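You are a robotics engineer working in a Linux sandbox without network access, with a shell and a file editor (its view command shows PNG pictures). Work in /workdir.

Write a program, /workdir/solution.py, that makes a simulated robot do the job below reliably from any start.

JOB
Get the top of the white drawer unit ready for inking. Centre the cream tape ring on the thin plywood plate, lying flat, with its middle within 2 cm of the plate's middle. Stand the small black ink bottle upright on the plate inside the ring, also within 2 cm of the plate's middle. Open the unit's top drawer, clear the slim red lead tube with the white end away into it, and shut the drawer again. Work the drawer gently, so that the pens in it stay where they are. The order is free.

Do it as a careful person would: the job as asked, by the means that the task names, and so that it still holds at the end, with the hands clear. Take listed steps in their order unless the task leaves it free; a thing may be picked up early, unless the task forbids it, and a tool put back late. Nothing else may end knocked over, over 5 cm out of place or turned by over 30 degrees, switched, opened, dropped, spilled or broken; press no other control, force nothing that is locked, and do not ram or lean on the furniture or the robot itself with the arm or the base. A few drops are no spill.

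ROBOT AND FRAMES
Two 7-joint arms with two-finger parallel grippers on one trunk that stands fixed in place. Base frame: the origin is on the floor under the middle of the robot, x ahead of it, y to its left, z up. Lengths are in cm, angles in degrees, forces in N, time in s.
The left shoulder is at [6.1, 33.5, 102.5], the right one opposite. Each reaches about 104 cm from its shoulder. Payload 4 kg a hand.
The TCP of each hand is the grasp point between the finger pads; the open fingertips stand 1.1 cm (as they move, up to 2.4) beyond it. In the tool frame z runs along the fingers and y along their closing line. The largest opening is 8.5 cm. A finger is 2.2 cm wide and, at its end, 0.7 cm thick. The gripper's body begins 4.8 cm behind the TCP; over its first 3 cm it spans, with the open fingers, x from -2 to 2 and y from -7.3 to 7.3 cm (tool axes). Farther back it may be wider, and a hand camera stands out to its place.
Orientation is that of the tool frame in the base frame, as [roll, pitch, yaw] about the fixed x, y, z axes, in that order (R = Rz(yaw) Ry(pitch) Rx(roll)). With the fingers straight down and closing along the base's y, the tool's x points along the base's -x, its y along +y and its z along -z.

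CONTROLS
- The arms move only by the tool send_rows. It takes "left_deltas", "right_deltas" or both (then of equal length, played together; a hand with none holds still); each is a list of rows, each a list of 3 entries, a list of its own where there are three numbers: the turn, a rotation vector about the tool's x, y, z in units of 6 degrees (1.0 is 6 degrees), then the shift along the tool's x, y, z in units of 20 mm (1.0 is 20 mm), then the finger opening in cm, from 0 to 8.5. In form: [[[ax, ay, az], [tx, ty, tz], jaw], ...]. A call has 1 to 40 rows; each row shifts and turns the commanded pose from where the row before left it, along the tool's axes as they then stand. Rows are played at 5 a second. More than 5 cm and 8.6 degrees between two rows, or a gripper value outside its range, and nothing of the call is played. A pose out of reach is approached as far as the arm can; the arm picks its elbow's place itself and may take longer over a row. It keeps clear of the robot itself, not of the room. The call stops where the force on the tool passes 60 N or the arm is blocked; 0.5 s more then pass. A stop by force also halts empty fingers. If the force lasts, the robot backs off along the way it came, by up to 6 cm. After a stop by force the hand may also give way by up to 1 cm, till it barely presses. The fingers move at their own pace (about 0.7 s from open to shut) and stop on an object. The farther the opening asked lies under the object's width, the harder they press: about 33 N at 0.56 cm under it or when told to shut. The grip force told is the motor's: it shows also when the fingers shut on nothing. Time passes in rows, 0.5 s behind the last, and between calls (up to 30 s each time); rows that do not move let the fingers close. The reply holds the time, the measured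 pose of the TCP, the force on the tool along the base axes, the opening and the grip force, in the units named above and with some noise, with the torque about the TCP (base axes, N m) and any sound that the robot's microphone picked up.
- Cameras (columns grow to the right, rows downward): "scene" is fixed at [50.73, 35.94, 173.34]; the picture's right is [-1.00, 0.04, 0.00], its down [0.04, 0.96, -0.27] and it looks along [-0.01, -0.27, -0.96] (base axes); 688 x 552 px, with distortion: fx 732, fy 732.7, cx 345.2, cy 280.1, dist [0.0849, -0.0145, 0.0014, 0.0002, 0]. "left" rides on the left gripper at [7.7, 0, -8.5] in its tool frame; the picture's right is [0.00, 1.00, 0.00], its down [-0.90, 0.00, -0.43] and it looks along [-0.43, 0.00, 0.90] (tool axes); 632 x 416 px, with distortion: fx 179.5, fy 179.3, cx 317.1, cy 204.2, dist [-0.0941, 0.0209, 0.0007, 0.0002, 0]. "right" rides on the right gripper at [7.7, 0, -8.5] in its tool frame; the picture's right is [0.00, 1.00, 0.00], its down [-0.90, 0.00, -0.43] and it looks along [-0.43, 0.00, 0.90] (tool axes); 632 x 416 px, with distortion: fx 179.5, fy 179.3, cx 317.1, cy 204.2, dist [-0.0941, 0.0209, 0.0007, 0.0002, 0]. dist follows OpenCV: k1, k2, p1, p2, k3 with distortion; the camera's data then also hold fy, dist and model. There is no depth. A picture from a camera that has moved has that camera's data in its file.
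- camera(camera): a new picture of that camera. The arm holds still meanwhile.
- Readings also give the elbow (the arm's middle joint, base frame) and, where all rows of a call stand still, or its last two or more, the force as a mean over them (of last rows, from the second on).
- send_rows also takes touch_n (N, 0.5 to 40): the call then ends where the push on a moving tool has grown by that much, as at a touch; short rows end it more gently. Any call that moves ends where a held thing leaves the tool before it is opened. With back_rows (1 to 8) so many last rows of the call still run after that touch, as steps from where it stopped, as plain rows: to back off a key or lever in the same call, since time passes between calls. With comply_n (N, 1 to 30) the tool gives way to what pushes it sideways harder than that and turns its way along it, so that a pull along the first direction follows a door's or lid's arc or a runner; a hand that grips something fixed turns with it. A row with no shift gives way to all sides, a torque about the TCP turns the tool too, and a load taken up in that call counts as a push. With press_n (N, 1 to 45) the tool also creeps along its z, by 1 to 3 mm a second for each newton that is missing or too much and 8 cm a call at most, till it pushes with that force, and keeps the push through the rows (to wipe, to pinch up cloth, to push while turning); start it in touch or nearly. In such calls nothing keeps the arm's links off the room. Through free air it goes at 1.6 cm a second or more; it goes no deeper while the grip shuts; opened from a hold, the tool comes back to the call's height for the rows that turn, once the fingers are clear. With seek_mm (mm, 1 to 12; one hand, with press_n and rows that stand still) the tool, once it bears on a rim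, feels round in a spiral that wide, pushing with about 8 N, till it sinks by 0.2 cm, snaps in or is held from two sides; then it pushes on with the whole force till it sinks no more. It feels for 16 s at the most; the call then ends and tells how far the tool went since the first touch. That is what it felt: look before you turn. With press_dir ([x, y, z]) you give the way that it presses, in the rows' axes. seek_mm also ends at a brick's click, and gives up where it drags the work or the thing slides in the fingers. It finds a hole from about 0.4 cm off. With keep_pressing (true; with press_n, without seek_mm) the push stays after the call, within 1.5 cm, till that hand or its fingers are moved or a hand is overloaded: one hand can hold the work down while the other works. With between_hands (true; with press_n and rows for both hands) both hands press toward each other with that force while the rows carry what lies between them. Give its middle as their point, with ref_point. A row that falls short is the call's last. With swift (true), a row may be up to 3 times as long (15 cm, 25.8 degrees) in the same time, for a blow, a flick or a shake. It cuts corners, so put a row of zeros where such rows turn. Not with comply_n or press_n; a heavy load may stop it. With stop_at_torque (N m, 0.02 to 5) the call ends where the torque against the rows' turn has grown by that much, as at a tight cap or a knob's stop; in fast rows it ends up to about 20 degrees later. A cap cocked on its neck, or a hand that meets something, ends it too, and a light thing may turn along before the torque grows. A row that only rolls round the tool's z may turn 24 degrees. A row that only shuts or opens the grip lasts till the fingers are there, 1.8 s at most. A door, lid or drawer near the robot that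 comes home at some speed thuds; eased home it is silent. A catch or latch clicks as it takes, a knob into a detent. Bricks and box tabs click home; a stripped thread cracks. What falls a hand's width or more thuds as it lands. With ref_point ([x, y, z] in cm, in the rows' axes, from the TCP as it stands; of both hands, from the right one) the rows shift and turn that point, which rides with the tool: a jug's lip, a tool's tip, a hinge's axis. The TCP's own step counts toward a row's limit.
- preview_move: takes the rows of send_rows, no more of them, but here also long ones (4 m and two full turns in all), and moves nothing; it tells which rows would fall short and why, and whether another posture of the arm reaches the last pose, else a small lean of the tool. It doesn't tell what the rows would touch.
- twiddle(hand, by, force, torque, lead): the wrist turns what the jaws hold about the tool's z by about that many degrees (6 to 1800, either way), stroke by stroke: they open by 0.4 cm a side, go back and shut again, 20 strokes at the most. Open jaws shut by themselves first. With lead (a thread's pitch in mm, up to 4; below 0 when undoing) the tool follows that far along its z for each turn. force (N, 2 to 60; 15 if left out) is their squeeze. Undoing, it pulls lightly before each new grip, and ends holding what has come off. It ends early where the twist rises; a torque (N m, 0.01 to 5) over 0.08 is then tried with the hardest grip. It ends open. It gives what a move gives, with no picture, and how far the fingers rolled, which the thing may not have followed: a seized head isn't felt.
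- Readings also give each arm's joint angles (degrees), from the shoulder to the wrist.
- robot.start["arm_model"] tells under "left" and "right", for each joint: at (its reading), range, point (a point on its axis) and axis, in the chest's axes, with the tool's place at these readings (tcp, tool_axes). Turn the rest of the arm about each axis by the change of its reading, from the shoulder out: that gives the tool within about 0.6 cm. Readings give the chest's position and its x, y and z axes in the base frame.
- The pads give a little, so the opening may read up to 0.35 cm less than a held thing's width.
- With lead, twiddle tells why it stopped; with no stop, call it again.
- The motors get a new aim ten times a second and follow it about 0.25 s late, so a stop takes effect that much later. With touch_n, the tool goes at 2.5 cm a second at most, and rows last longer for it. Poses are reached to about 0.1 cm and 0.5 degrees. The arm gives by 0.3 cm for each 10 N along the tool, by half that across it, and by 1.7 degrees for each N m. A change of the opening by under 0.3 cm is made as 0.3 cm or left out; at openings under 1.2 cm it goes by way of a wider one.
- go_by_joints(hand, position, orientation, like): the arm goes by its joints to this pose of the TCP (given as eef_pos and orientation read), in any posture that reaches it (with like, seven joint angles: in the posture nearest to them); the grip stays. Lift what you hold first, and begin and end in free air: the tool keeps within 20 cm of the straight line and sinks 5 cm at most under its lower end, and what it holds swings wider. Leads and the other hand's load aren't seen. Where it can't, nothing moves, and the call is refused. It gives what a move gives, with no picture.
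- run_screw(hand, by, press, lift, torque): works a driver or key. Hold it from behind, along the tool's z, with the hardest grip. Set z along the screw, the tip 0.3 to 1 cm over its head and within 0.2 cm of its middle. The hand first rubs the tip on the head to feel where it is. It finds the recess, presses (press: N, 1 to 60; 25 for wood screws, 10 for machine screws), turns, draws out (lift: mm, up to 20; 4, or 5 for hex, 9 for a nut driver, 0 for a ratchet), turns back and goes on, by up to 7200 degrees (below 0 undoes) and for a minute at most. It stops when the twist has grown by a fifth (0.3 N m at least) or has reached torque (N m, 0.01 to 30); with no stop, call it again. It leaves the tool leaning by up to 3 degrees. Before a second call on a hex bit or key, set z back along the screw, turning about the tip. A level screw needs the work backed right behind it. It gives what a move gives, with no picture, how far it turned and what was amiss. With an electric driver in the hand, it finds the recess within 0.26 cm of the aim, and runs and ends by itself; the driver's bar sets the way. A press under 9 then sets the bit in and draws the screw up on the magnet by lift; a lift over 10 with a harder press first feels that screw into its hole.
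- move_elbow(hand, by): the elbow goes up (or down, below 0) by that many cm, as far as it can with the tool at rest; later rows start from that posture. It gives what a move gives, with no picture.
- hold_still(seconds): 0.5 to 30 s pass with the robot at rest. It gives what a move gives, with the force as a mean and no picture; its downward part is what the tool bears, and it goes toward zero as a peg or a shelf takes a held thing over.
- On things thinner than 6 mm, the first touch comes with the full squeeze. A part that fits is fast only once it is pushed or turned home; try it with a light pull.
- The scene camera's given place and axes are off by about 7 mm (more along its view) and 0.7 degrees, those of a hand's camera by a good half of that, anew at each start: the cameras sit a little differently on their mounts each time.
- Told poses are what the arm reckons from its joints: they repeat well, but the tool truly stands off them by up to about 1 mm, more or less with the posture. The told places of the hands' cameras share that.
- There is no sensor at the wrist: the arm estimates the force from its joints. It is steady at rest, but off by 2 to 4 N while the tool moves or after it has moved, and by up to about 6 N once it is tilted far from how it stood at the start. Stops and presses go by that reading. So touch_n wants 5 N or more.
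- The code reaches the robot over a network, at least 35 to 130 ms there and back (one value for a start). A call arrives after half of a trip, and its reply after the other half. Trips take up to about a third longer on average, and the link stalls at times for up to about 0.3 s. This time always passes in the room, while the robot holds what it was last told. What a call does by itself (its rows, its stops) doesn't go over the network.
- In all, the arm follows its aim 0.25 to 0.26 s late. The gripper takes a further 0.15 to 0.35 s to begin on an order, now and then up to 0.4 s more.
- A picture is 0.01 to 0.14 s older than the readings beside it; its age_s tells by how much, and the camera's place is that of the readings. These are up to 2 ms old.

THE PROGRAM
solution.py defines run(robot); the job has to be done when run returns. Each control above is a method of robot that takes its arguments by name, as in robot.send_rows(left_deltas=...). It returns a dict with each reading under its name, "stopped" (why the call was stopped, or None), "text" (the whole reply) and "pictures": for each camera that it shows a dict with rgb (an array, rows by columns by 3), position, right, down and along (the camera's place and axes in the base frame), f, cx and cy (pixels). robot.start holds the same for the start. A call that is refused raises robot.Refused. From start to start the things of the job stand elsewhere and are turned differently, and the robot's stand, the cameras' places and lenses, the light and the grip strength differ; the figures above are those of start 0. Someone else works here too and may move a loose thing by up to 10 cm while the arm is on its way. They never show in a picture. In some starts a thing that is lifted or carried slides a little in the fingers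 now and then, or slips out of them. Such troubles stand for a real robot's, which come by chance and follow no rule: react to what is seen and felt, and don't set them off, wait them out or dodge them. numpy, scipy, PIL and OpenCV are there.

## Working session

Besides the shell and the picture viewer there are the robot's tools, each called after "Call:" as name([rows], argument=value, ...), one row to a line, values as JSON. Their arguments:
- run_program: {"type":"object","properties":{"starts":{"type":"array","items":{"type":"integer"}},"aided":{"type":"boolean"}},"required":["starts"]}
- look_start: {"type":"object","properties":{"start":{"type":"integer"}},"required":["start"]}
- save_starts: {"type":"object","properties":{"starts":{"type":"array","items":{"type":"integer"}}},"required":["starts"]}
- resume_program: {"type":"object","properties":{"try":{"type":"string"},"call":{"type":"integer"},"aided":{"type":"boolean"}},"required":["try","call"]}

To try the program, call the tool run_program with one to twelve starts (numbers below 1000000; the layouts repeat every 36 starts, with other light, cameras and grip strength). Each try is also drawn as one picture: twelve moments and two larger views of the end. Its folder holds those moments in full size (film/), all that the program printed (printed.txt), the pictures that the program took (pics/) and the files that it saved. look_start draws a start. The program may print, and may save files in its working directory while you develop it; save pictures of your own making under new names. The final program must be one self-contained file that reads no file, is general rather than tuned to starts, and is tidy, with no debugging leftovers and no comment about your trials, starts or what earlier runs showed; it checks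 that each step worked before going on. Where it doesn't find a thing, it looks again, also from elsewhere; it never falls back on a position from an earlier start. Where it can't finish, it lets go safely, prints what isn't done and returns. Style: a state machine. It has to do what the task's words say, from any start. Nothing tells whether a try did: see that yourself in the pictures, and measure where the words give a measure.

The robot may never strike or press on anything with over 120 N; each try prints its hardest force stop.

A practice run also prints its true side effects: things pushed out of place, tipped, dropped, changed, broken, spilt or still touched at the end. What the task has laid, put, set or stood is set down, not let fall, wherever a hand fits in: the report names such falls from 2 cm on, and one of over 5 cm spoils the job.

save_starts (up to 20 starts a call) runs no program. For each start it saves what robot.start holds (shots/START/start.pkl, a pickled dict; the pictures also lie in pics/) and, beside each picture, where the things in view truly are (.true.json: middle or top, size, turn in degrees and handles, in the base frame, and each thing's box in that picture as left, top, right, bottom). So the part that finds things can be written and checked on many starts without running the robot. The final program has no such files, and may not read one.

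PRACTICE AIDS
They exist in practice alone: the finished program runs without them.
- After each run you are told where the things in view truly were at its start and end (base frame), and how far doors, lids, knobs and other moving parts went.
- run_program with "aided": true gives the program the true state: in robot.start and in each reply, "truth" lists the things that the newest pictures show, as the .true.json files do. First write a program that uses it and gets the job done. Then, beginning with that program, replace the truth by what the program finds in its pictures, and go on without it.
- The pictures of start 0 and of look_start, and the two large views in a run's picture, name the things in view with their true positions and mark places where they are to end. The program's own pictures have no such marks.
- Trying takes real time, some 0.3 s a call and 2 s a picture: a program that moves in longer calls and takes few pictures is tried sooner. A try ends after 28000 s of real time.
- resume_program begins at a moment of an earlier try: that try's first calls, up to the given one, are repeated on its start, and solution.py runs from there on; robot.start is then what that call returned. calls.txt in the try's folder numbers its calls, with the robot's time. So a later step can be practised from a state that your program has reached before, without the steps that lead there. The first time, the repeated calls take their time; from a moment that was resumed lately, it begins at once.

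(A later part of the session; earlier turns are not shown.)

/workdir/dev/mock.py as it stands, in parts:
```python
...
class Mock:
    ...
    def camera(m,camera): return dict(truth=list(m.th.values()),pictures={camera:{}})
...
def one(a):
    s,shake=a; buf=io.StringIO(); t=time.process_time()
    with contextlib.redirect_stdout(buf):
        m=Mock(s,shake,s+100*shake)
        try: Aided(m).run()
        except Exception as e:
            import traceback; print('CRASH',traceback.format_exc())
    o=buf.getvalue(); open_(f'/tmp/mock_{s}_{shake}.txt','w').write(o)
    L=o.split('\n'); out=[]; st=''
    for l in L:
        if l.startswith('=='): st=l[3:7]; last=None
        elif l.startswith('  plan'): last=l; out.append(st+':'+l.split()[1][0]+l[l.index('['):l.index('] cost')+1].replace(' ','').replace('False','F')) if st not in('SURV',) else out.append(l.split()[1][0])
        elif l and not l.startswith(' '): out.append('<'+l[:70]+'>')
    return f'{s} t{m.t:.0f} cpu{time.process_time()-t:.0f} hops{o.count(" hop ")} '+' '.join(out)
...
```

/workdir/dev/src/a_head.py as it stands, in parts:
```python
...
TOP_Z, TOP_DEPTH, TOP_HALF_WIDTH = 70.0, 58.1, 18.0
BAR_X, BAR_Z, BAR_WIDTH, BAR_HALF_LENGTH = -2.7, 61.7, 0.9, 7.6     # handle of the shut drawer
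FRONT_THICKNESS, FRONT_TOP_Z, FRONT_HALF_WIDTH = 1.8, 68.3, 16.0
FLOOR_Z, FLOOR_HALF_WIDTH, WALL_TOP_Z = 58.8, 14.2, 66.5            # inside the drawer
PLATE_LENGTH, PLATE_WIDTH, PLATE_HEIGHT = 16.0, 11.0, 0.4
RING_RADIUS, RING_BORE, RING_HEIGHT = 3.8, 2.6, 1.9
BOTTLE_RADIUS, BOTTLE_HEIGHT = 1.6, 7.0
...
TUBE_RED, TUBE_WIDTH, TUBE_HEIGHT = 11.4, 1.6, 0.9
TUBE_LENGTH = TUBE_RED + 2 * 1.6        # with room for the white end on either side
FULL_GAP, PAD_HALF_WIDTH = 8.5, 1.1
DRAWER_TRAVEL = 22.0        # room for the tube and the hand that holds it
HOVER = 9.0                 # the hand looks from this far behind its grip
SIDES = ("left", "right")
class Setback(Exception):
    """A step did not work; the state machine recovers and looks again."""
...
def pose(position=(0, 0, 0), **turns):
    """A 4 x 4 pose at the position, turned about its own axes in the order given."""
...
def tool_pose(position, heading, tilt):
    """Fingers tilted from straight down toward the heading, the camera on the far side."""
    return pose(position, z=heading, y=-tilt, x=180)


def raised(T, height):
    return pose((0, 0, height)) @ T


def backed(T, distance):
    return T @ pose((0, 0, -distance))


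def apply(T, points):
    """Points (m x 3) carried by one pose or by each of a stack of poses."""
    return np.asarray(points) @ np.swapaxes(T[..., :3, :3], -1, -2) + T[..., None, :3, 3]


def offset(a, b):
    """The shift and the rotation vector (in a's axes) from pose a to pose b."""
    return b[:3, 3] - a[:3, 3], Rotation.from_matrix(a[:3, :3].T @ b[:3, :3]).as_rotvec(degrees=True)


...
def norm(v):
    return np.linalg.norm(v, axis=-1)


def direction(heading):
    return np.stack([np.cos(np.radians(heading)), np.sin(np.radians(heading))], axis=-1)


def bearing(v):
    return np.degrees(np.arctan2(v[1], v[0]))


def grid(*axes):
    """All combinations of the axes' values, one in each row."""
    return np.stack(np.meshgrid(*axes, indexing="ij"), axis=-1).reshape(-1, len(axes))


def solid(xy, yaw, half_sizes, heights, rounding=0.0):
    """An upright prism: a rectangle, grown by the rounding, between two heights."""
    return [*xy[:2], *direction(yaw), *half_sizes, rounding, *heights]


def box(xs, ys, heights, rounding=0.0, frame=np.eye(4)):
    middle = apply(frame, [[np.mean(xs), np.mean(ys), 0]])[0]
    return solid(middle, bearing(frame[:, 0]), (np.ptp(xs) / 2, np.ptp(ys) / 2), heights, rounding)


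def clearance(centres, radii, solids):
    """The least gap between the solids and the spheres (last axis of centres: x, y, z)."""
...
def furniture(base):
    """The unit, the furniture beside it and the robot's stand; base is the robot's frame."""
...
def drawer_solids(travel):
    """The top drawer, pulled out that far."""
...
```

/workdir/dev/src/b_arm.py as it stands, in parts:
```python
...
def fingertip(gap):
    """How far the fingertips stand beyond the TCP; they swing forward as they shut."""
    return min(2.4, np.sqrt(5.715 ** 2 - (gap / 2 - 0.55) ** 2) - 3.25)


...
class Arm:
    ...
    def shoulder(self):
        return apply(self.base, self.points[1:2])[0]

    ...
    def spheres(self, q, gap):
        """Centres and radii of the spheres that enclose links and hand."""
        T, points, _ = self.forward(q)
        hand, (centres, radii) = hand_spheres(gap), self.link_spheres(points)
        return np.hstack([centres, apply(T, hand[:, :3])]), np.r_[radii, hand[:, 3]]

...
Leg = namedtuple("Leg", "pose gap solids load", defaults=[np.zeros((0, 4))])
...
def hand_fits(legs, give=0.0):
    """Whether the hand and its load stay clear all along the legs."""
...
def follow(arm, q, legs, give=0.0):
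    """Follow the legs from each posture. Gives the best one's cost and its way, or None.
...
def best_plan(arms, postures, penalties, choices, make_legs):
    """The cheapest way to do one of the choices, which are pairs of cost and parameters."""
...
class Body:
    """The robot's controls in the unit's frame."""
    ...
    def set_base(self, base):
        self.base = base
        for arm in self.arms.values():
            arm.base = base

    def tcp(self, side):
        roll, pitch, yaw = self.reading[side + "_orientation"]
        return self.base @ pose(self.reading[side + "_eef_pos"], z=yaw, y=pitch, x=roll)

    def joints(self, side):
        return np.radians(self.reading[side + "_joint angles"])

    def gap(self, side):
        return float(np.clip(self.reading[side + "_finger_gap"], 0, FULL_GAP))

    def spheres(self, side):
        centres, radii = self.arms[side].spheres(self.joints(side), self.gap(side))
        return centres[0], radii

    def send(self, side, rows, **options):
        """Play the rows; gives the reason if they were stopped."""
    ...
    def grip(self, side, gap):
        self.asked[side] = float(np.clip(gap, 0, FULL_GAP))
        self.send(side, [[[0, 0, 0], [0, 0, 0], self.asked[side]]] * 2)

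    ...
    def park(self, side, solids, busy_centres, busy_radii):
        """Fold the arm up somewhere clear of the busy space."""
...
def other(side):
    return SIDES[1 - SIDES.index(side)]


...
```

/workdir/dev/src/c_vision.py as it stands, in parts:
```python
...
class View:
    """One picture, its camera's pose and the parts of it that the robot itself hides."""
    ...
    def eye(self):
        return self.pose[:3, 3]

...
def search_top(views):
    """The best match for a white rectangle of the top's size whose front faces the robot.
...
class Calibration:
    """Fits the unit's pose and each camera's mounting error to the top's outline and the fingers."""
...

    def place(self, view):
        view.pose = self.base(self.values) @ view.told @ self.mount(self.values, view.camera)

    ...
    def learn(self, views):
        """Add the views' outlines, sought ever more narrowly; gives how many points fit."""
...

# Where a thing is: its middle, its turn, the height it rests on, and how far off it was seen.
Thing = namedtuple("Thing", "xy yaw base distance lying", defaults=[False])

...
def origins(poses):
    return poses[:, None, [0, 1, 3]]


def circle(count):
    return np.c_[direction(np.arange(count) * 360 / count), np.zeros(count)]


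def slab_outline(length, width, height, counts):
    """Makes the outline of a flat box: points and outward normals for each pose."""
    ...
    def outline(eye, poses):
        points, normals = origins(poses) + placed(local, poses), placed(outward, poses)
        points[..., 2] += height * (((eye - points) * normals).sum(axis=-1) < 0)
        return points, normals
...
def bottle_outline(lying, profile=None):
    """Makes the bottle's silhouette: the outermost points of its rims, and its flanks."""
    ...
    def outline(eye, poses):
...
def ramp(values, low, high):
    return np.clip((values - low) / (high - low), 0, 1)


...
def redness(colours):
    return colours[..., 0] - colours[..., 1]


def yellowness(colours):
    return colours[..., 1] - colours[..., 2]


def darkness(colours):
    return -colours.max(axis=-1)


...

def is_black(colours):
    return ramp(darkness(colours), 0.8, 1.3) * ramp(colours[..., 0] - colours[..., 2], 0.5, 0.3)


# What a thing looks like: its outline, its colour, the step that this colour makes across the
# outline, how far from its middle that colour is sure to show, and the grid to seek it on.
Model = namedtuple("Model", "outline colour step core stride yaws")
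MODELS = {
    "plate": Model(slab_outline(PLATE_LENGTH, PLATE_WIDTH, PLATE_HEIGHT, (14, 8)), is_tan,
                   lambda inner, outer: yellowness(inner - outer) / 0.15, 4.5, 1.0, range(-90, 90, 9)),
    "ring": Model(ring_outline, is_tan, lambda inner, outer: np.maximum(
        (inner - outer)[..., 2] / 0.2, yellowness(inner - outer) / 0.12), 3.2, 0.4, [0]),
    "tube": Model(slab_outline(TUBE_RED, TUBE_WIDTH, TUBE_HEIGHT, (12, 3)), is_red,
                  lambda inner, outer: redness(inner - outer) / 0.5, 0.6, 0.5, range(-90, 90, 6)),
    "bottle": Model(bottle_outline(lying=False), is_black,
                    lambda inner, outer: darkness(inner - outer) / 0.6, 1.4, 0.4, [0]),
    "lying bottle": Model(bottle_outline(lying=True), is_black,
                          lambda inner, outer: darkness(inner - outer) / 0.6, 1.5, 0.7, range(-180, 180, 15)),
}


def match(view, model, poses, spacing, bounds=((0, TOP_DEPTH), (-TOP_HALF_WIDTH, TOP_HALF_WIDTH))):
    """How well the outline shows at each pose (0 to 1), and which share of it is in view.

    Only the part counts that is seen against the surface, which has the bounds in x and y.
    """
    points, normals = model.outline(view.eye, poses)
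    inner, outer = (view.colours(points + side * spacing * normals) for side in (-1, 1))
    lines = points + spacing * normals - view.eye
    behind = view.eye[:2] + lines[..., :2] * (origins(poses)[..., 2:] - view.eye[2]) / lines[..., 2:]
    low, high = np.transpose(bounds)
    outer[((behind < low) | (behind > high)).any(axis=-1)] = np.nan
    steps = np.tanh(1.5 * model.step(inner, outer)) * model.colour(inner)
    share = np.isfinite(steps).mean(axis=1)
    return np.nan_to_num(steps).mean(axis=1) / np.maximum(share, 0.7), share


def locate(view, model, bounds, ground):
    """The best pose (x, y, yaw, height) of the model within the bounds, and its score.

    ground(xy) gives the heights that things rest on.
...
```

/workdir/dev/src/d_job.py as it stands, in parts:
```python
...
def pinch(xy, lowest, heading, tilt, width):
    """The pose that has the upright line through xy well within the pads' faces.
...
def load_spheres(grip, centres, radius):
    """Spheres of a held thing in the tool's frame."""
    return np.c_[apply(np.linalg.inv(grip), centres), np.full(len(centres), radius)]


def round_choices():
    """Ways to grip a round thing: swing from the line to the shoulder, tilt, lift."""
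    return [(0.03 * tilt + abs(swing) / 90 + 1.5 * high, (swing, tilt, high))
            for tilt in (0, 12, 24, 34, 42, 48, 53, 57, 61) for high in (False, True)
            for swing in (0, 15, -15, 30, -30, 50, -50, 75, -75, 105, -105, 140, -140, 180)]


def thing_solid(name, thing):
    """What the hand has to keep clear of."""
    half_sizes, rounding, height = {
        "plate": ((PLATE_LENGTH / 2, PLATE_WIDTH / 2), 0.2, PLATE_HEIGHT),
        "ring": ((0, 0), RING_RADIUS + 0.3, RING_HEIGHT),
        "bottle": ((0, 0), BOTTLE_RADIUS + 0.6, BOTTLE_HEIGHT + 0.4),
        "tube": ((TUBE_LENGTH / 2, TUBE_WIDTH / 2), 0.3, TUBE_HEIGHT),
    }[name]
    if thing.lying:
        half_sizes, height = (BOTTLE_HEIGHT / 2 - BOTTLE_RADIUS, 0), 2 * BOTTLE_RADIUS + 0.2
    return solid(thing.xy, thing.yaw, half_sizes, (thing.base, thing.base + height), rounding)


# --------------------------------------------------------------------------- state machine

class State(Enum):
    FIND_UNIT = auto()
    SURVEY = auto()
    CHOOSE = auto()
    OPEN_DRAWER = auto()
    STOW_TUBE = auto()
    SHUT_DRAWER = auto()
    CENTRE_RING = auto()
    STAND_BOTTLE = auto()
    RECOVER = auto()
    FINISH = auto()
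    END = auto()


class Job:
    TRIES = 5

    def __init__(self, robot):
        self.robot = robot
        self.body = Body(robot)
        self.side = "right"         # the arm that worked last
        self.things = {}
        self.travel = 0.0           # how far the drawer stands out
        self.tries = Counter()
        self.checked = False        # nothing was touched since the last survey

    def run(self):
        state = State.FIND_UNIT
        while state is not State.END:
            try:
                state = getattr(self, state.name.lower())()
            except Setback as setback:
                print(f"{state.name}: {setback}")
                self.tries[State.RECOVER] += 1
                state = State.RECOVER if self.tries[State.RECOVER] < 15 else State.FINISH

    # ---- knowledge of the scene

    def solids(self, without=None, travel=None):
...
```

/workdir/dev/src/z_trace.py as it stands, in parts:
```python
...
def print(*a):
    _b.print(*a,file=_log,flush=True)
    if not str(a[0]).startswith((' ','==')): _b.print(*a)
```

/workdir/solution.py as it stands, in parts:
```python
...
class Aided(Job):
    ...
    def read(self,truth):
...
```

View /workdir/dev/m.png

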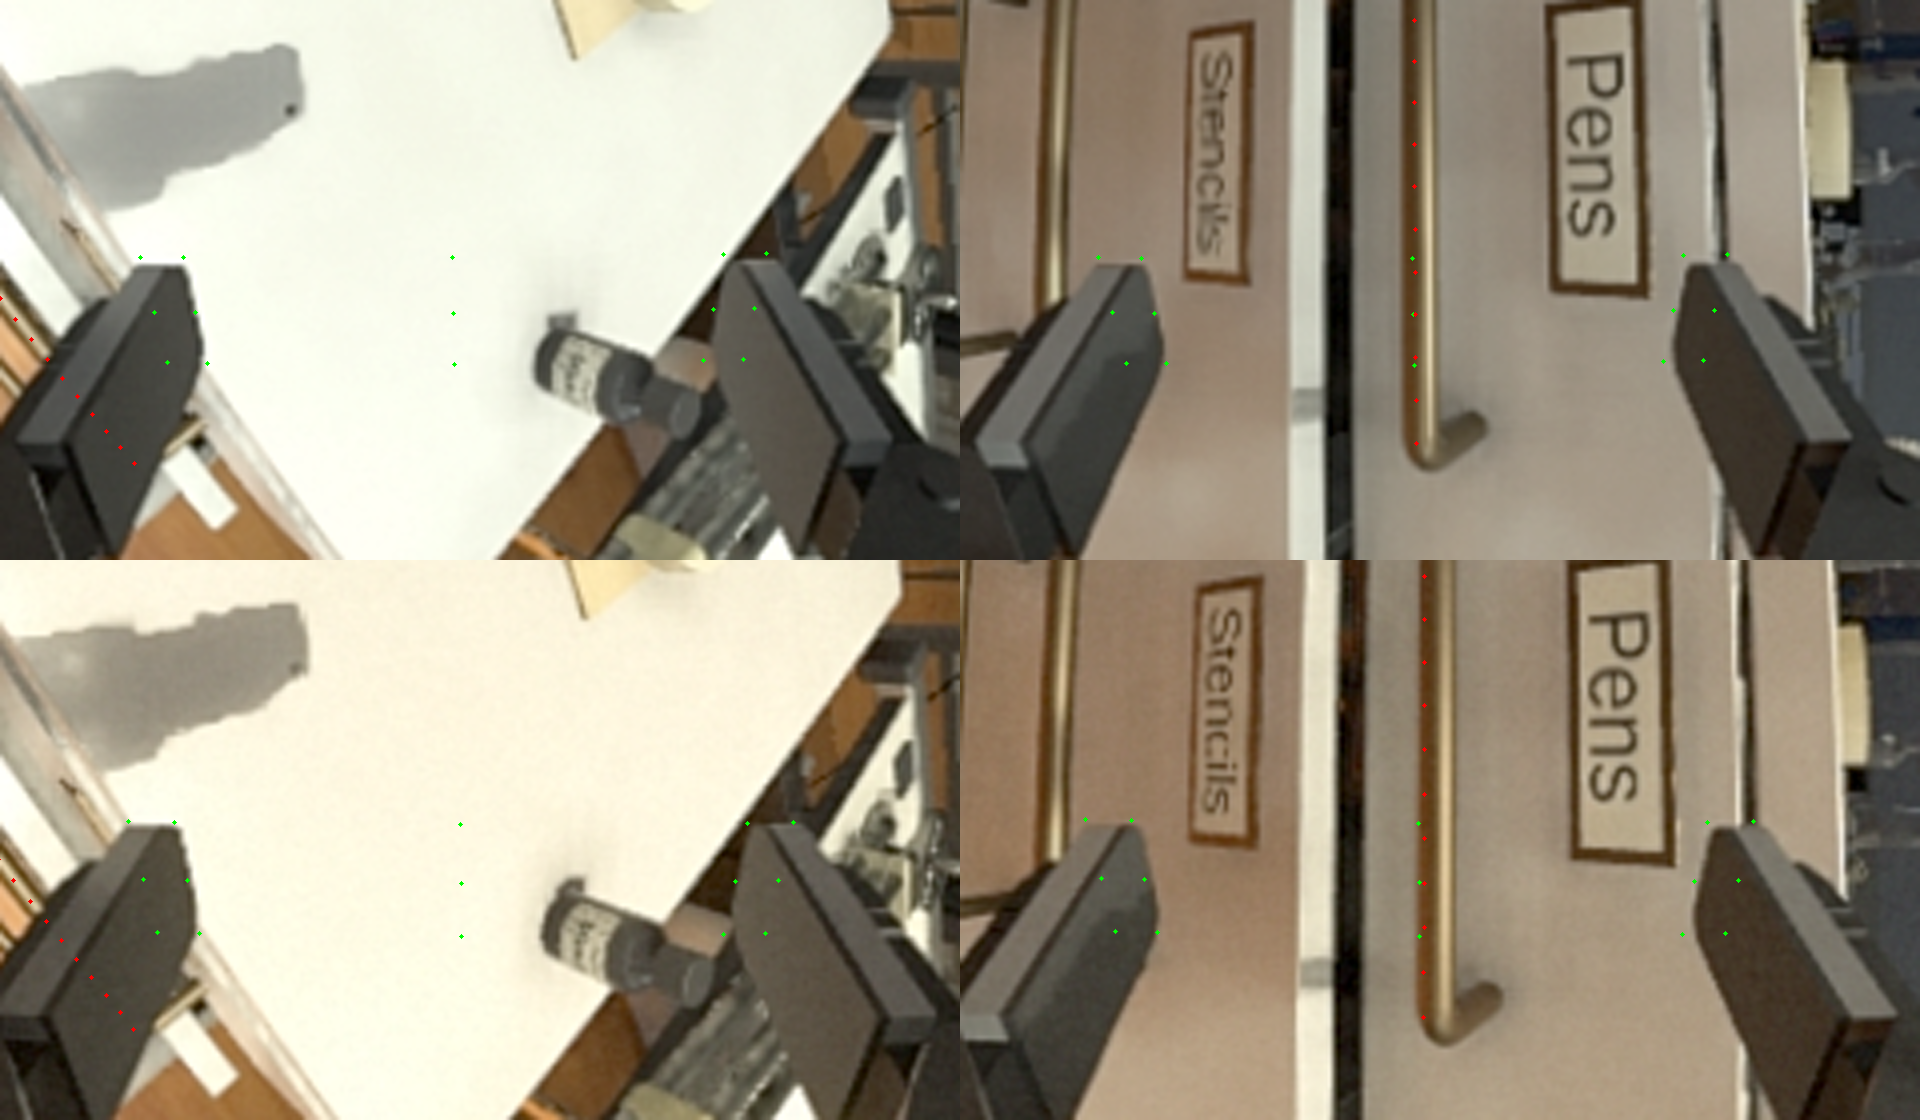

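```bash
cd /workdir/dev; python - <<'E'
s=open('src/c_vision.py').read()
i=s.index('def is_black(colours):')
s=s[:i]+'''def is_black(colours):
    return ramp(darkness(colours), 0.8, 1.3) * ramp(colours[..., 0] - colours[..., 2], 0.5, 0.3)


def is_brass(colours):
    return ramp(colours[..., 0] - colours[..., 2], 0.1, 0.3) * ramp(darkness(colours), 0.3, 0.6)


def tan_step(inner, outer):
    return yellowness(inner - outer) / 0.15


def cream_step(inner, outer):
    return np.maximum((inner - outer)[..., 2] / 0.2, yellowness(inner - outer) / 0.12)


def red_step(inner, outer):
    return redness(inner - outer) / 0.5


def dark_step(inner, outer):
    return darkness(inner - outer) / 0.6


def brass_step(inner, outer):
    return (outer - inner).mean(axis=-1) / 0.4


# What a thing looks like: its outline, its colour, the step that this colour makes across the
# outline and the score that it needs; how far from its middle the colour is sure to show, and
# the grid of places and turns to seek it on.
Model = namedtuple("Model", "outline colour step least core stride yaws", defaults=[0, 0, [0]])
MODELS = {
    "plate": Model(slab_outline(PLATE_LENGTH, PLATE_WIDTH, PLATE_HEIGHT, (14, 8)), is_tan, tan_step,
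                   0.5, 4.5, 1.0, range(-90, 90, 9)),
    "ring": Model(ring_outline, is_tan, cream_step, 0.55, 3.2, 0.4),
    "tube": Model(slab_outline(TUBE_RED, TUBE_WIDTH, TUBE_HEIGHT, (12, 3)), is_red, red_step,
                  0.45, 0.6, 0.5, range(-90, 90, 6)),
    "bottle": Model(bottle_outline(lying=False), is_black, dark_step, 0.35, 1.4, 0.4),
    "lying bottle": Model(bottle_outline(lying=True), is_black, dark_step, 0.55, 1.5, 0.7, range(-180, 180, 15)),
    "handle": Model(handle_outline, is_brass, brass_step, 0.35),
}
TOP = (0, TOP_DEPTH), (-TOP_HALF_WIDTH, TOP_HALF_WIDTH)
ANYWHERE = (-np.inf, np.inf), (-np.inf, np.inf)
LOYALTY = 0.1       # by this much a new place has to beat the known one


def match(view, model, poses, spacing, bounds):
    """How well the outline shows at each pose (0 to 1), and which share of it is in view.

    Only the part counts that is seen against the surface, which has the bounds in x and y.
    """
    points, normals = model.outline(view.eye, poses)
    inner, outer = (view.colours(points + side * spacing * normals) for side in (-1, 1))
    lines = points + spacing * normals - view.eye
    behind = view.eye[:2] + lines[..., :2] * (origins(poses)[..., 2:] - view.eye[2]) / lines[..., 2:]
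    low, high = np.transpose(bounds)
    outer[((behind < low) | (behind > high)).any(axis=-1)] = np.nan
    steps = np.tanh(1.5 * model.step(inner, outer)) * model.colour(inner)
    share = np.isfinite(steps).mean(axis=1)
    return np.nan_to_num(steps).mean(axis=1) / np.maximum(share, 0.7), share


Sighting = namedtuple("Sighting", "score share pose distance")


def rate(view, model, spot, bounds):
    """The sighting of the model at one pose (x, y, yaw, height)."""
    distance = norm(origins(spot[None])[0, 0] - view.eye)
    score, share = match(view, model, spot[None], np.clip(1.5 * distance / view.focal[0], 0.2, 0.45), bounds)
    return Sighting(score[0], share[0], spot, distance)


def locate(view, model, bounds, ground, known=None):
    """The best sighting of the model within the bounds.

    ground(xy) gives the heights that things rest on; known is the pose where it was before.
    """
    def resting(poses):
        return np.c_[poses, ground(poses[:, :2])]

    def refined(spot):
        pixel = norm(origins(spot[None])[0, 0] - view.eye) / view.focal[0]
        turns = np.array([-1, 0, 1]) * np.diff(model.yaws)[0] * 0.8 if len(model.yaws) > 1 else [0]
        steps = grid(*[np.array([-1, 0, 1]) * model.stride] * 2, turns)
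        for scale in 0.6 * 0.75 ** np.arange(11):
            near = resting(spot[:3] + scale * steps)
            spot = near[match(view, model, near, max(scale * model.stride, 0.8 * pixel), bounds)[0].argmax()]
        return rate(view, model, spot, bounds)

    sightings = [Sighting(0.0, 0.0, np.zeros(4), np.inf)]
    if known is not None:
        again = refined(known)
        sightings.append(again._replace(score=again.score + LOYALTY))
    spots = grid(*(np.arange(low + 0.5, high, model.stride) for low, high in bounds))
    probes = np.c_[spots, ground(spots) + 0.8][:, None] + model.core * circle(8)
    spots = spots[(model.colour(view.colours(probes)) > 0.5).sum(axis=1) >= 2]
    if len(spots):
        poses = resting(np.c_[np.repeat(spots, len(model.yaws), axis=0), np.tile(model.yaws, len(spots))])
        scores = np.concatenate([match(view, model, part, 0.8 * model.stride, bounds)[0]
                                 for part in np.array_split(poses, len(poses) // 2000 + 1)])
        for _ in range(5):
            best = poses[scores.argmax()]
            scores = np.where(norm(poses[:, :2] - best[:2]) < 0.9, -1, scores)
            sightings.append(refined(best))
    return max(sightings, key=lambda sighting: sighting.score)


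class Scene:
    """What is known of the drawer and the things; each picture brings it up to date."""

    NAMES = ("plate", "ring", "bottle", "tube")

    def __init__(self):
        self.things = {}        # those on the top
        self.travel = None      # how far the drawer stands out
        self.stowed = False     # the tube was seen in the drawer

    def thing(self, name):
        if name not in self.things:
            raise Setback(f"the {name} is not seen where it was")
        return self.things[name]

    def ground(self, xy):
        if "plate" not in self.things:
            return np.full(len(xy), TOP_Z)
        plate = self.things["plate"]
        local = (xy - plate.xy) @ direction([plate.yaw, plate.yaw + 90]).T
        return TOP_Z + PLATE_HEIGHT * (np.abs(local) < (PLATE_LENGTH / 2, PLATE_WIDTH / 2)).all(axis=1)

    def update(self, view):
        """Take in a picture; gives the names of what it shows."""
        seen = {name for name in self.NAMES if view.eye[2] > TOP_Z + 8 and self.track(view, name)}
        if self.track_handle(view):
            seen.add("handle")
        if "tube" in self.things:
            self.stowed = False
        elif self.tube_in_drawer(view):
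            self.stowed = True
            seen.add("tube")
        return seen

    def sight(self, view, name):
        """The best sighting of a thing on the top, and whether it shows a lying bottle."""
        old = self.things.get(name)
        known = old and np.array([*old.xy, old.yaw, old.base])
        ground = (lambda xy: np.full(len(xy), TOP_Z)) if name == "plate" else self.ground
        sighting = locate(view, MODELS[name], TOP, ground, None if old and old.lying else known)
        if name == "bottle" and (sighting.score < 0.5 or (old and old.lying)):
            lying = locate(view, MODELS["lying bottle"], TOP, ground, known if old and old.lying else None)
            if lying.score > max(sighting.score + 0.2, MODELS["lying bottle"].least):
                return lying, True
        return sighting, False

    def track(self, view, name):
        """Seek a thing on the top. It is forgotten if its place is in view and empty."""
        old = self.things.get(name)
        sighting, lying = self.sight(view, name)
        if sighting.score < MODELS[name].least:
            if old:
                model = MODELS["lying bottle" if old.lying else name]
                there = rate(view, model, np.array([*old.xy, old.yaw, old.base]), TOP)
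                if there.share > 0.75 and there.score < 0.15 and there.distance < 60:
                    del self.things[name]
            return False
        x, y, yaw, base = sighting.pose
        if old and name == "tube":
            yaw = old.yaw + (yaw - old.yaw + 90) % 180 - 90
        new = Thing(np.array([x, y]), yaw, base, 0.012 * sighting.distance / min(sighting.score, 0.9), lying)
        if not old or new.doubt < old.doubt or norm(new.xy - old.xy) > 1.5 * new.doubt or lying != old.lying:
            self.things[name] = new
        return True

    def track_handle(self, view):
        """Seek the top drawer's handle, if the camera is not behind the drawer's front."""
        travels = np.arange(-0.5, min(DRAWER_TRAVEL + 8, 3 - view.eye[0]), 0.05)
        if not len(travels) or view.eye[0] > 2 - (self.travel or 0):
            return False
        lines = view.eye - grid(BAR_X - travels, [0], [BAR_Z])
        spacings = np.maximum(0.2, 1.2 * norm(lines) / view.focal[0])[:, None, None]
        scores = match(view, MODELS["handle"], grid(-travels, [0], [0], [BAR_Z]), spacings, ANYWHERE)[0]
        same = np.zeros(len(travels), bool)
        if self.travel is not None:
            same = np.abs(travels - self.travel) < 0.7 * norm(lines) / lines[:, 2]
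        best = (scores + 2 * LOYALTY * same).argmax()
        if scores[best] < MODELS["handle"].least:
            return False
        if not same[best]:
            self.travel = max(travels[best], 0.0)
        return True

    def drawer_floor(self):
        return (FRONT_THICKNESS - self.travel, 3.0), (-FLOOR_HALF_WIDTH, FLOOR_HALF_WIDTH)

    def tube_in_drawer(self, view):
        if (self.travel or 0) < TUBE_RED or view.eye[0] > 0 or view.eye[2] < TOP_Z + 5:
            return False
        return locate(view, MODELS["tube"], self.drawer_floor(), lambda xy: np.full(len(xy), FLOOR_Z)).score > 0.55

    def free_spots(self, view):
        """Places for the tube on the drawer's floor, lengthwise, each with a cost for clutter."""
        spots = grid(FRONT_THICKNESS - self.travel + np.array([10, 8.5, 11.5]), (-6.5, -5, 0, 5, 6.5), [FLOOR_Z])
        colours = view.colours(spots[:, None] + grid(np.arange(-7, 7.1, 0.25), np.arange(-4.5, 4.6, 0.25), [0.4]))
        clutter = (np.ptp(colours, axis=-1) > 0.35) | (darkness(colours) > 1.5)
        costs = 40 * clutter.mean(axis=1) + 3 * np.isnan(colours[..., 0]).mean(axis=1)
        return [(costs[i] - costs.min(), spots[i, :2]) for i in np.argsort(costs)[:4] if costs[i] < costs.min() + 1.5]


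'''
s=s.replace('''# Where a thing is: its middle, its turn, the height it rests on, and how far off it was seen.
Thing = namedtuple("Thing", "xy yaw base distance lying", defaults=[False])''','''# Where a thing is: its middle, its turn, the height it rests on, and how far that may be off.
Thing = namedtuple("Thing", "xy yaw base doubt lying")''')
open('src/c_vision.py','w').write(s)

s=open('src/d_job.py').read()
head=s[:s.index('def thing_solid')]
new=head+'''def thing_solid(name, thing):
    """What the hand has to keep clear of."""
    half_sizes, rounding, height = {
        "plate": ((PLATE_LENGTH / 2, PLATE_WIDTH / 2), 0.2, PLATE_HEIGHT),
        "ring": ((0, 0), RING_RADIUS + 0.3, RING_HEIGHT),
        "bottle": ((0, 0), BOTTLE_RADIUS + 0.6, BOTTLE_HEIGHT + 0.4),
        "tube": ((TUBE_LENGTH / 2, TUBE_WIDTH / 2), 0.3, TUBE_HEIGHT),
    }[name]
    if thing.lying:
        half_sizes, height = (BOTTLE_HEIGHT / 2 - BOTTLE_RADIUS, 0), 2 * BOTTLE_RADIUS + 0.2
    return solid(thing.xy, thing.yaw, half_sizes, (thing.base, thing.base + height), rounding)


def round_stroke(thing, goal, solids, width, gap, lowest, lift):
    """Choices and the maker of legs that take the ring or the upright bottle to the goal.

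    thing and goal are functions, so that the legs follow what is seen later.
    """
    def make_legs(arm, swing, tilt, high):
        start, (goal_xy, goal_z), obstacles = thing(), goal(), solids()
        grip, drop = (pinch(xy, base + lowest, bearing(xy - arm.shoulder[:2]) + swing, tilt, width)
                      for xy, base in ((start.xy, start.base), (goal_xy, goal_z)))
        load = load_spheres(grip, [*start.xy, start.base] + (width / 2 - 0.3) * circle(12), 0.6)
        level = TOP_Z + (BOTTLE_HEIGHT + 1.5 if high else lift)
        return [Leg(backed(grip, HOVER), FULL_GAP, obstacles), Leg(grip, gap, obstacles),
                Leg(raised(grip, level - start.base), width, obstacles),
                Leg(raised(drop, level - goal_z), width, obstacles, load),
                Leg(drop, width, obstacles), Leg(backed(drop, HOVER), gap, obstacles)]

    choices = [(0.03 * tilt + abs(swing) / 90 + 1.5 * high, (swing, tilt, high))
               for tilt in (0, 12, 24, 34, 42, 48, 53, 57, 61) for high in (False, True)
               for swing in (0, 15, -15, 30, -30, 50, -50, 75, -75, 105, -105, 140, -140, 180)]
    return choices, make_legs


# --------------------------------------------------------------------------- state machine
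'''
new=new[:new.index('def round_choices')]+new[new.index('def thing_solid'):new.index('def round_stroke')]+'''# --------------------------------------------------------------------------- state machine

class State(Enum):
    FIND_UNIT = auto()
    SURVEY = auto()
    CHOOSE = auto()
    OPEN_DRAWER = auto()
    STOW_TUBE = auto()
    SHUT_DRAWER = auto()
    CENTRE_RING = auto()
    STAND_BOTTLE = auto()
    RECOVER = auto()
    FINISH = auto()
    END = auto()


# Viewpoints: the point aimed at, the distance, the headings that will do, and the tilt.
FRONT_VIEW = (24, 0, TOP_Z), 45, (0,), 55
PLAN_VIEW = (18, 0, TOP_Z), 30, (90, -90), 18
DRAWER_VIEW = (-5, 0, FLOOR_Z), 38, (0,), 33
SEARCH_VIEWS = [((12, -12, TOP_Z), 25, (0, 90), 18), ((12, 12, TOP_Z), 25, (0, -90), 18),
                ((34, 0, TOP_Z), 26, (0,), 33)]
WIDTHS = {"ring": 2 * RING_RADIUS, "bottle": 2 * BOTTLE_RADIUS, "tube": TUBE_WIDTH, "handle": BAR_WIDTH}


class Job:
    """Each state is the method of its name, which gives the next state."""

    TRIES, SETBACKS = 6, 16

    def __init__(self, robot):
        self.robot = robot
        self.body = Body(robot)
        self.scene = Scene()
        self.calibration = None
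        self.view = None            # the latest picture
        self.whites = {}            # the top's colour in each camera
        self.eyes = {}              # each camera's place on its hand
        self.side = "right"         # the arm that worked last
        self.held = None            # what that arm has gripped
        self.way_back = []          # poses that take the held thing back to where it was
        self.tries = Counter()
        self.checked = False        # nothing was touched since the last survey

    def run(self):
        state = State.FIND_UNIT
        while state is not State.END:
            try:
                state = getattr(self, state.name.lower())()
            except Setback as setback:
                print(f"{state.name}: {setback}")
                self.tries[State.RECOVER] += 1
                state = State.RECOVER if self.tries[State.RECOVER] < self.SETBACKS else State.FINISH

    # ---- what is known

    def solids(self, without=None, travel=None):
        travel = (self.scene.travel or 0.0) if travel is None else travel
        return (furniture(self.body.base) + drawer_solids(travel)
                + [thing_solid(name, thing) for name, thing in self.scene.things.items() if name != without])

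    def free_solids(self):
        """All that a hand on its way has to pass, the handle included."""
        front = -(self.scene.travel or 0.0)
        return self.solids() + [box((front + BAR_X, front), (-BAR_HALF_LENGTH, BAR_HALF_LENGTH),
                                    (BAR_Z - 0.5, BAR_Z + 0.5), rounding=0.5)]

    def apart(self, one, another):
        things = self.scene.things
        return norm(things[one].xy - things[another].xy) if one in things and another in things else np.inf

    def bottle_in_ring(self):
        return (self.apart("bottle", "ring") < RING_BORE - BOTTLE_RADIUS + 0.6
                and not self.scene.things["bottle"].lying)

    def ring_done(self):
        return self.apart("ring", "plate") < (1.6 if self.bottle_in_ring() else 0.9)

    def bottle_done(self):
        return self.bottle_in_ring() and self.apart("bottle", "plate") < 1.6

    def drawer_shut(self):
        return self.scene.travel is not None and self.scene.travel < 0.3

    # ---- looking

    def picture(self, camera):
        return View(camera, self.robot.camera(camera=camera)["pictures"][camera], self.body)

    def look(self):
        """Take a picture with the hand that works; gives the names of what it shows."""
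        view = self.view = self.picture(self.side)
        self.calibration.place(view)
        if view.eye[2] > TOP_Z + 8 and view.open_hand and self.calibration.count(self.side) < 7:
            self.calibration.learn([view])
            self.body.set_base(self.calibration.base(self.calibration.values))
        self.balance(view)
        return self.scene.update(view)

    def balance(self, view):
        if view.balance():
            self.whites[view.camera] = view.top_colour
        view.top_colour = self.whites.get(view.camera, np.full(3, np.nanpercentile(view.white, 92)))

    def view_from(self, aim, distance, headings, tilt):
        """Bring a hand's camera as near to the viewpoint as can be, and look."""
        solids = self.free_solids()

        def make_legs(arm, heading, lean):
            T = tool_pose((0, 0, 0), heading, lean)
            T[:3, 3] = aim - apply(T, [self.eyes[arm.side] + [0, 0, distance]])[0]
            return [Leg(T, FULL_GAP, solids)]

        choices = [(abs(turn) / 20 + abs(lean - tilt) / 12, (heading + turn, lean))
                   for heading in headings for turn in range(-90, 91, 15) for lean in (5, 18, 33, 45, 55)]
        self.go_to_start(self.plan(choices, make_legs))
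        return self.look()

    # ---- moving

    def plan(self, choices, make_legs):
        body = self.body
        penalties = {side: 0.0 if side == self.side else 1.0 for side in SIDES}
        plan = best_plan(body.arms, {side: body.joints(side) for side in SIDES}, penalties, choices, make_legs)
        if plan is None:
            raise Setback("no arm has a clear way to do it")
        return plan

    def go_to_start(self, plan):
        self.body.travel(plan.arm.side, plan.postures, self.free_solids())
        self.side = plan.arm.side
        self.body.grip(self.side, FULL_GAP)

    def move(self, target, **options):
        stopped = self.body.move(self.side, target, **options)
        if stopped:
            raise Setback(f"the {self.side} hand was stopped: {stopped}")

    def feel(self, target, pace, force):
        """Go toward the pose till something bears; gives the distance that is left."""
        left = norm(target[:3, 3] - self.body.tcp(self.side)[:3, 3])
        for _ in range(4):
            stopped = self.body.move(self.side, target, pace=pace, ease=False, touch_n=force)
            before, left = left, norm(target[:3, 3] - self.body.tcp(self.side)[:3, 3])
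            if not stopped or "left the tool" in stopped or left < 0.45 or before - left < 0.25:
                break
        return left

    def suits(self, legs, reach):
        """Whether the legs begin within reach of the hand and can be followed from there."""
        body = self.body
        legs = [legs[0]._replace(pose=body.tcp(self.side))] + legs
        shift, turn = offset(legs[0].pose, legs[1].pose)
        return (norm(shift) < reach and norm(turn) < 10 and hand_fits(legs, give=0.1)
                and follow(body.arms[self.side], (body.joints(self.side)[None], np.zeros(1)), legs, give=0.8))

    def approach(self, name, choices, make_legs):
        """Come up behind the grip, looking on the way, till the legs suit what is seen."""
        for _ in range(5):
            plan = self.plan(choices, make_legs)
            self.go_to_start(plan)
            if name not in self.look():
                raise Setback(f"the {name} is not seen from close by")
            hover, grip, *rest = make_legs(plan.arm, *plan.choice)
            if not self.suits([hover, grip, *rest], reach=2.0):
                continue
            self.body.grip(self.side, grip.gap)
            self.move(backed(grip.pose, NEAR))
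            if name != "handle":
                self.look()
            _, grip, *rest = make_legs(plan.arm, *plan.choice)
            if self.suits([grip._replace(pose=backed(grip.pose, NEAR)), grip, *rest], reach=1.0):
                return [grip, *rest]
            self.move(hover.pose)
        raise Setback(f"the hand does not get in place for the {name}")

    def holds(self):
        body = self.body
        return (self.held is not None and body.reading[self.side + "_finger_force"] > 2
                and body.asked[self.side] + 0.15 < body.gap(self.side) < WIDTHS[self.held] + 0.5)

    def check_hold(self):
        if not self.holds():
            raise Setback(f"the {self.held} is not in the fingers")

    def take(self, name, grip):
        """Bring the open fingers round the thing and shut them on it."""
        self.checked = False
        self.move(backed(grip, NEAR - 0.5))
        if self.feel(grip, pace=0.5, force=9) > 0.5:
            raise Setback(f"the fingers met something on the way to the {name}")
        self.body.grip(self.side, WIDTHS[name] - 1.0)
        self.held, self.way_back = name, [grip]
        self.scene.things.pop(name, None)
        self.check_hold()

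    def set_down(self, drop):
        """Lower the held thing till it bears; gives whether that was at the height expected."""
        if self.body.tcp(self.side)[2, 3] > drop[2, 3] + 4:
            self.move(raised(drop, 3))
        return self.feel(raised(drop, -0.35), pace=0.25, force=6) < 1.6

    def release(self, away):
        self.body.grip(self.side, away.gap)
        self.held = None
        self.move(away.pose, pace=1.5)
        self.look()

    def transfer(self, name, choices, make_legs, onto=None):
        """Take the thing, carry it, see that its place is still there, set it down and draw back."""
        grip, *carry, drop, away = self.approach(name, choices, make_legs)
        self.take(name, grip.pose)
        for leg in carry:
            self.move(leg.pose, pace=1.5)
            self.way_back.insert(0, leg.pose)
            self.check_hold()
        if onto and self.has_moved(onto):
            raise Setback(f"the {onto} has been moved")
        if not self.set_down(drop.pose):
            raise Setback(f"the {name} does not come down")
        self.release(away)

    def has_moved(self, name):
        """Whether the thing clearly shows elsewhere, past what the hand holds."""
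        view = self.picture(self.side)
        self.calibration.place(view)
        self.balance(view)
        sighting, _ = self.scene.sight(view, name)
        return sighting.score > 0.7 and norm(sighting.pose[:2] - self.scene.thing(name).xy) > 1.2

    # ---- strokes

    def round_stroke(self, name, goal, gap, lowest, lift):
        """Choices and legs that take the ring or the upright bottle to the goal."""
        width = WIDTHS[name]

        def make_legs(arm, swing, tilt, high):
            thing, (goal_xy, goal_z), solids = self.scene.thing(name), goal(), self.solids(without=name)
            if thing.lying:
                raise Setback("the bottle lies on its side")
            grip, drop = (pinch(xy, base + lowest, bearing(xy - arm.shoulder[:2]) + swing, tilt, width)
                          for xy, base in ((thing.xy, thing.base), (goal_xy, goal_z)))
            load = load_spheres(grip, [*thing.xy, thing.base] + (width / 2 - 0.3) * circle(12), 0.6)
            level = TOP_Z + (BOTTLE_HEIGHT + 1.5 if high else lift)
            return [Leg(backed(grip, HOVER), FULL_GAP, solids), Leg(grip, gap, solids),
                    Leg(raised(grip, level - thing.base), width, solids),
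                    Leg(raised(drop, level - goal_z), width, solids, load),
                    Leg(drop, width, solids), Leg(backed(drop, HOVER), gap, solids)]

        choices = [(0.03 * tilt + abs(swing) / 90 + 1.5 * high, (swing, tilt, high))
                   for tilt in (0, 12, 24, 34, 42, 48, 53, 57, 61) for high in (False, True)
                   for swing in (0, 15, -15, 30, -30, 50, -50, 75, -75, 105, -105, 140, -140, 180)]
        return choices, make_legs

    def righting_stroke(self, goal):
        """Choices and legs that take the lying bottle and stand it at the goal."""
        width = WIDTHS["bottle"]

        def make_legs(arm, swing, tilt):
            bottle, (goal_xy, goal_z), solids = self.scene.thing("bottle"), goal(), self.solids(without="bottle")
            if not bottle.lying:
                raise Setback("the bottle stands after all")
            lying = pose((*bottle.xy, bottle.base + BOTTLE_RADIUS), z=bottle.yaw) @ pose((-BOTTLE_HEIGHT / 2, 0, 0), y=90)
            hold = pinch(np.array([-0.35, 0]), RING_HEIGHT + 0.2, 0 if tilt > 0 else 180, tilt, width)
            grip = lying @ hold
            drop = pose((*goal_xy, goal_z), z=bearing(goal_xy - arm.shoulder[:2]) + swing) @ hold
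            load = load_spheres(hold, grid([0], [0], (1, 3.5, 6)), 2.0)
            return [Leg(backed(grip, HOVER), FULL_GAP, solids), Leg(grip, 5.5, solids),
                    Leg(raised(grip, 4.5), width, solids), Leg(raised(drop, 3.5), width, solids, load),
                    Leg(drop, width, solids), Leg(backed(drop, HOVER), 7.0, solids)]

        choices = [(abs(swing) / 90 + abs(tilt - 55) / 60, (swing, tilt))
                   for swing in range(-150, 181, 30) for tilt in (48, 55, 61, -28, -35, -42)]
        return choices, make_legs

    def tube_stroke(self, spots):
        """Choices and legs that lay the tube in the drawer; it stays over the top or the drawer."""
        def make_legs(arm, flip, tilt, shift, skew, spot, turned, high):
            tube, solids = self.scene.thing("tube"), self.solids(without="tube")
            along = tube.yaw + flip
            grip = pinch(tube.xy + shift * direction(along), tube.base + 0.15, along + skew, tilt, TUBE_WIDTH)
            drop = pinch(spot + shift * direction(turned), FLOOR_Z + 0.15, turned, tilt, TUBE_WIDTH)
            line = tube.xy + np.outer(np.linspace(-6, 6, 7), direction(along + skew))
            load = load_spheres(grip, np.c_[line, np.full(len(line), tube.base + 0.7)], 1.3)
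            level = TOP_Z + (BOTTLE_HEIGHT + 1.5 if high else 1.8)
            over = raised(drop, level - FLOOR_Z)
            edge = pose((min(grip[0, 3], 7) - over[0, 3], 0, 0)) @ over
            return [Leg(backed(grip, HOVER), FULL_GAP, solids), Leg(grip, 4.5 + abs(skew) / 15, solids),
                    Leg(raised(grip, level - tube.base), TUBE_WIDTH, solids),
                    Leg(edge, TUBE_WIDTH, solids, load), Leg(over, TUBE_WIDTH, solids, load),
                    Leg(drop, TUBE_WIDTH, solids), Leg(raised(drop, 14), 3.2, solids)]

        choices = [(abs(tilt) / 25 + abs(shift) / 2 + abs(skew) / 8 + cost + 1.5 * high,
                    (flip, tilt, shift, skew, spot, turned, high))
                   for flip, tilt, shift, skew, (cost, spot), turned, high in itertools.product(
                       (0, 180), (0, 12, 22, 32, 42, -12, -22), (0, -2, 2), (0, 20, -20, 38, -38),
                       spots, (0, 180), (False, True))]
        return choices, make_legs

    def take_handle(self, goal):
        """Grip the handle so that the drawer can go to the goal; gives the way out from there."""
        def make_legs(arm, tilt, roll, swing):
            start, end = (tool_pose((BAR_X - travel, 0, BAR_Z), 0, tilt) @ pose(z=roll, y=swing)
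                          @ pose((0, 0, 1.2 - fingertip(BAR_WIDTH))) for travel in (self.scene.travel, goal))
            before, after = self.solids(), self.solids(travel=goal)
            return [Leg(backed(start, 6), FULL_GAP, before), Leg(start, 2.8, before),
                    Leg(end, BAR_WIDTH, self.solids(travel=0)), Leg(backed(end, 5), 2.8, after)]

        choices = [(abs(tilt - 62) / 20 + abs(swing) / 30, (tilt, roll, swing))
                   for tilt in (36, 46, 54, 62, 72) for roll in (90, -90) for swing in (0, 15, -15, 30, -30, 42, -42)]
        grip, _, away = self.approach("handle", choices, make_legs)
        self.take("handle", grip.pose)
        return away

    def glide(self, travel):
        """Slide the gripped drawer smoothly, so that nothing in it shifts; it ends at a jam."""
        before = self.body.tcp(self.side)
        try:
            self.move(pose((self.scene.travel - travel, 0, 0)) @ before, pace=0.82, touch_n=16)
        finally:
            self.scene.travel += before[0, 3] - self.body.tcp(self.side)[0, 3]
        self.check_hold()

    def parking_place(self):
        """A clear place on the top for a bottle that is in the ring's way."""
        spots = grid((8, 14, 20), (-11, 0, 11), [TOP_Z])
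        others = [solid(thing.xy, 0, (0, 0), (0, 200), 6) for name, thing in self.scene.things.items() if name != "bottle"]
        return spots[clearance(spots[:, None], 0, others).argmax(), :2], TOP_Z

    # ---- states

    def find_unit(self):
        body = self.body
        views = [View(camera, picture, body) for camera, picture in self.robot.start["pictures"].items()]
        self.eyes = {view.camera: view.on_tool[:3, 3] for view in views if view.camera in SIDES}
        for turn in (35, -70, None):
            score, unit = search_top(views)
            if score > 200:
                self.calibration = Calibration(unit)
                self.calibration.learn(views)
                body.set_base(self.calibration.base(self.calibration.values))
                for view in views:
                    self.balance(view)
                    if view.camera == "scene":
                        self.scene.update(view)
                return State.SURVEY
            if turn:
                for side in SIDES:
                    body.move(side, raised(body.tcp(side), 5) @ pose(z=turn))
                views = [self.picture(camera) for camera in Calibration.CAMERAS]
        print("The drawer unit was not found.")
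        return State.FINISH

    def survey(self):
        """Look at everything, from more and more places while something has not shown."""
        scene = self.scene
        drawer_out = (scene.travel or 0) > 6
        unseen = {"handle", *Scene.NAMES} - ({"tube"} if scene.stowed else set())
        viewpoints = [DRAWER_VIEW] * drawer_out + [FRONT_VIEW, PLAN_VIEW, *SEARCH_VIEWS] + [DRAWER_VIEW] * (not drawer_out)
        for number, viewpoint in enumerate(viewpoints):
            if unseen or (number < 2 and not self.tries[State.SURVEY]):
                try:
                    unseen -= self.view_from(*viewpoint)
                except Setback as setback:
                    print(f"A viewpoint is left out: {setback}")
        self.tries[State.SURVEY] += 1
        self.checked = True
        return State.CHOOSE

    def choose(self):
        scene, steps = self.scene, []
        known = set(scene.things) | ({"tube"} if scene.stowed else set())
        if len(known) < len(Scene.NAMES) and not self.checked:
            return State.SURVEY
        if scene.travel is not None:
            if "tube" in scene.things and self.tries[State.STOW_TUBE] < self.TRIES:
                steps.append(State.STOW_TUBE if scene.travel > DRAWER_TRAVEL - 1.5 else State.OPEN_DRAWER)
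            elif not self.drawer_shut():
                steps.append(State.SHUT_DRAWER)
        if {"plate", "ring"} <= known and not self.ring_done():
            in_the_way = min(self.apart("bottle", "ring"), self.apart("bottle", "plate")) < 7
            steps.append(State.STAND_BOTTLE if in_the_way else State.CENTRE_RING)
        elif {"plate", "ring", "bottle"} <= known and not self.bottle_done():
            steps.append(State.STAND_BOTTLE)
        steps = [step for step in steps if self.tries[step] < self.TRIES]
        if not steps:
            return State.FINISH if self.checked else State.SURVEY
        step = min(steps, key=lambda step: self.tries[step] // 2)
        self.tries[step] += 1
        return step

    def open_drawer(self):
        away = self.take_handle(DRAWER_TRAVEL)
        self.glide(DRAWER_TRAVEL)
        self.release(away)
        return State.CHOOSE

    def shut_drawer(self):
        away = self.take_handle(0.0)
        if self.scene.travel > 1.5:
            self.glide(1.2)
        left = self.feel(pose((self.scene.travel + 1.0, 0, 0)) @ self.body.tcp(self.side), pace=0.15, force=8)
        self.check_hold()
        if left > 1.7:
            self.scene.travel = left - 1.0
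            raise Setback("something keeps the drawer open")
        self.scene.travel = 0.0
        self.release(away)
        return State.CHOOSE

    def stow_tube(self):
        self.view_from(*DRAWER_VIEW)
        self.transfer("tube", *self.tube_stroke(self.scene.free_spots(self.view)))
        return State.CHOOSE

    def centre_ring(self):
        def goal():
            return self.scene.thing("plate").xy, TOP_Z + PLATE_HEIGHT

        self.transfer("ring", *self.round_stroke("ring", goal, FULL_GAP, lowest=0.45, lift=1.7), onto="plate")
        return State.CHOOSE

    def stand_bottle(self):
        def in_ring():
            return self.scene.thing("ring").xy, TOP_Z + PLATE_HEIGHT

        goal, onto = (in_ring, "ring") if self.ring_done() else (self.parking_place, None)
        if self.scene.thing("bottle").lying:
            self.transfer("bottle", *self.righting_stroke(goal), onto=onto)
        else:
            self.transfer("bottle", *self.round_stroke("bottle", goal, 7.0, lowest=RING_HEIGHT + 0.45, lift=3.5), onto=onto)
        return State.CHOOSE

    def let_go(self):
        """Put back what is still held, open the fingers and draw the hand out."""
        body, side = self.body, self.side
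        if self.holds() and self.held != "handle":
            *carry, grip = self.way_back
            for target in carry:
                body.move(side, target, pace=1.5, touch_n=12)
                self.way_back.pop(0)
            self.set_down(grip)
        if self.held:
            body.grip(side, WIDTHS[self.held] + 1.9)
        self.held = None
        here = body.tcp(side)
        if here[2, 3] < TOP_Z + 10:
            in_drawer = here[2, 3] < TOP_Z and here[0, 3] > FRONT_THICKNESS - (self.scene.travel or 0)
            body.move(side, raised(here, TOP_Z + 5 - here[2, 3]) if in_drawer else backed(here, 7), pace=1.0, touch_n=15)

    def recover(self):
        self.checked = False
        self.let_go()
        self.look()
        return State.SURVEY

    def finish(self):
        if self.calibration:
            try:
                self.let_go()
                for side in SIDES:
                    if self.body.tcp(side)[2, 3] < TOP_Z + 12:
                        self.body.park(side, self.free_solids(), *self.body.spheres(other(side)))
            except Setback as setback:
                print(f"A hand stays where it is: {setback}")
        done = {"the tape ring is not centred on the plate": self.apart("ring", "plate") < 2,
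                "the ink bottle does not stand in the ring": self.bottle_in_ring() and self.apart("bottle", "plate") < 2,
                "the lead tube was not seen in the drawer": self.scene.stowed,
                "the drawer is not shut": self.drawer_shut()}
        missing = [words for words, ok in done.items() if not ok]
        print("Not done: " + "; ".join(missing) + "." if missing else "The job is done.")
        return State.END


def run(robot):
    Job(robot).run()
'''
open('src/d_job.py','w').write(new)

s=open('src/a_head.py').read()
s=s.replace("HOVER = 9.0                 # the hand looks from this far behind its grip","HOVER, NEAR = 9.0, 4.5      # the hand looks from these distances behind its grip")
open('src/a_head.py','w').write(s)
s=open('src/b_arm.py').read()
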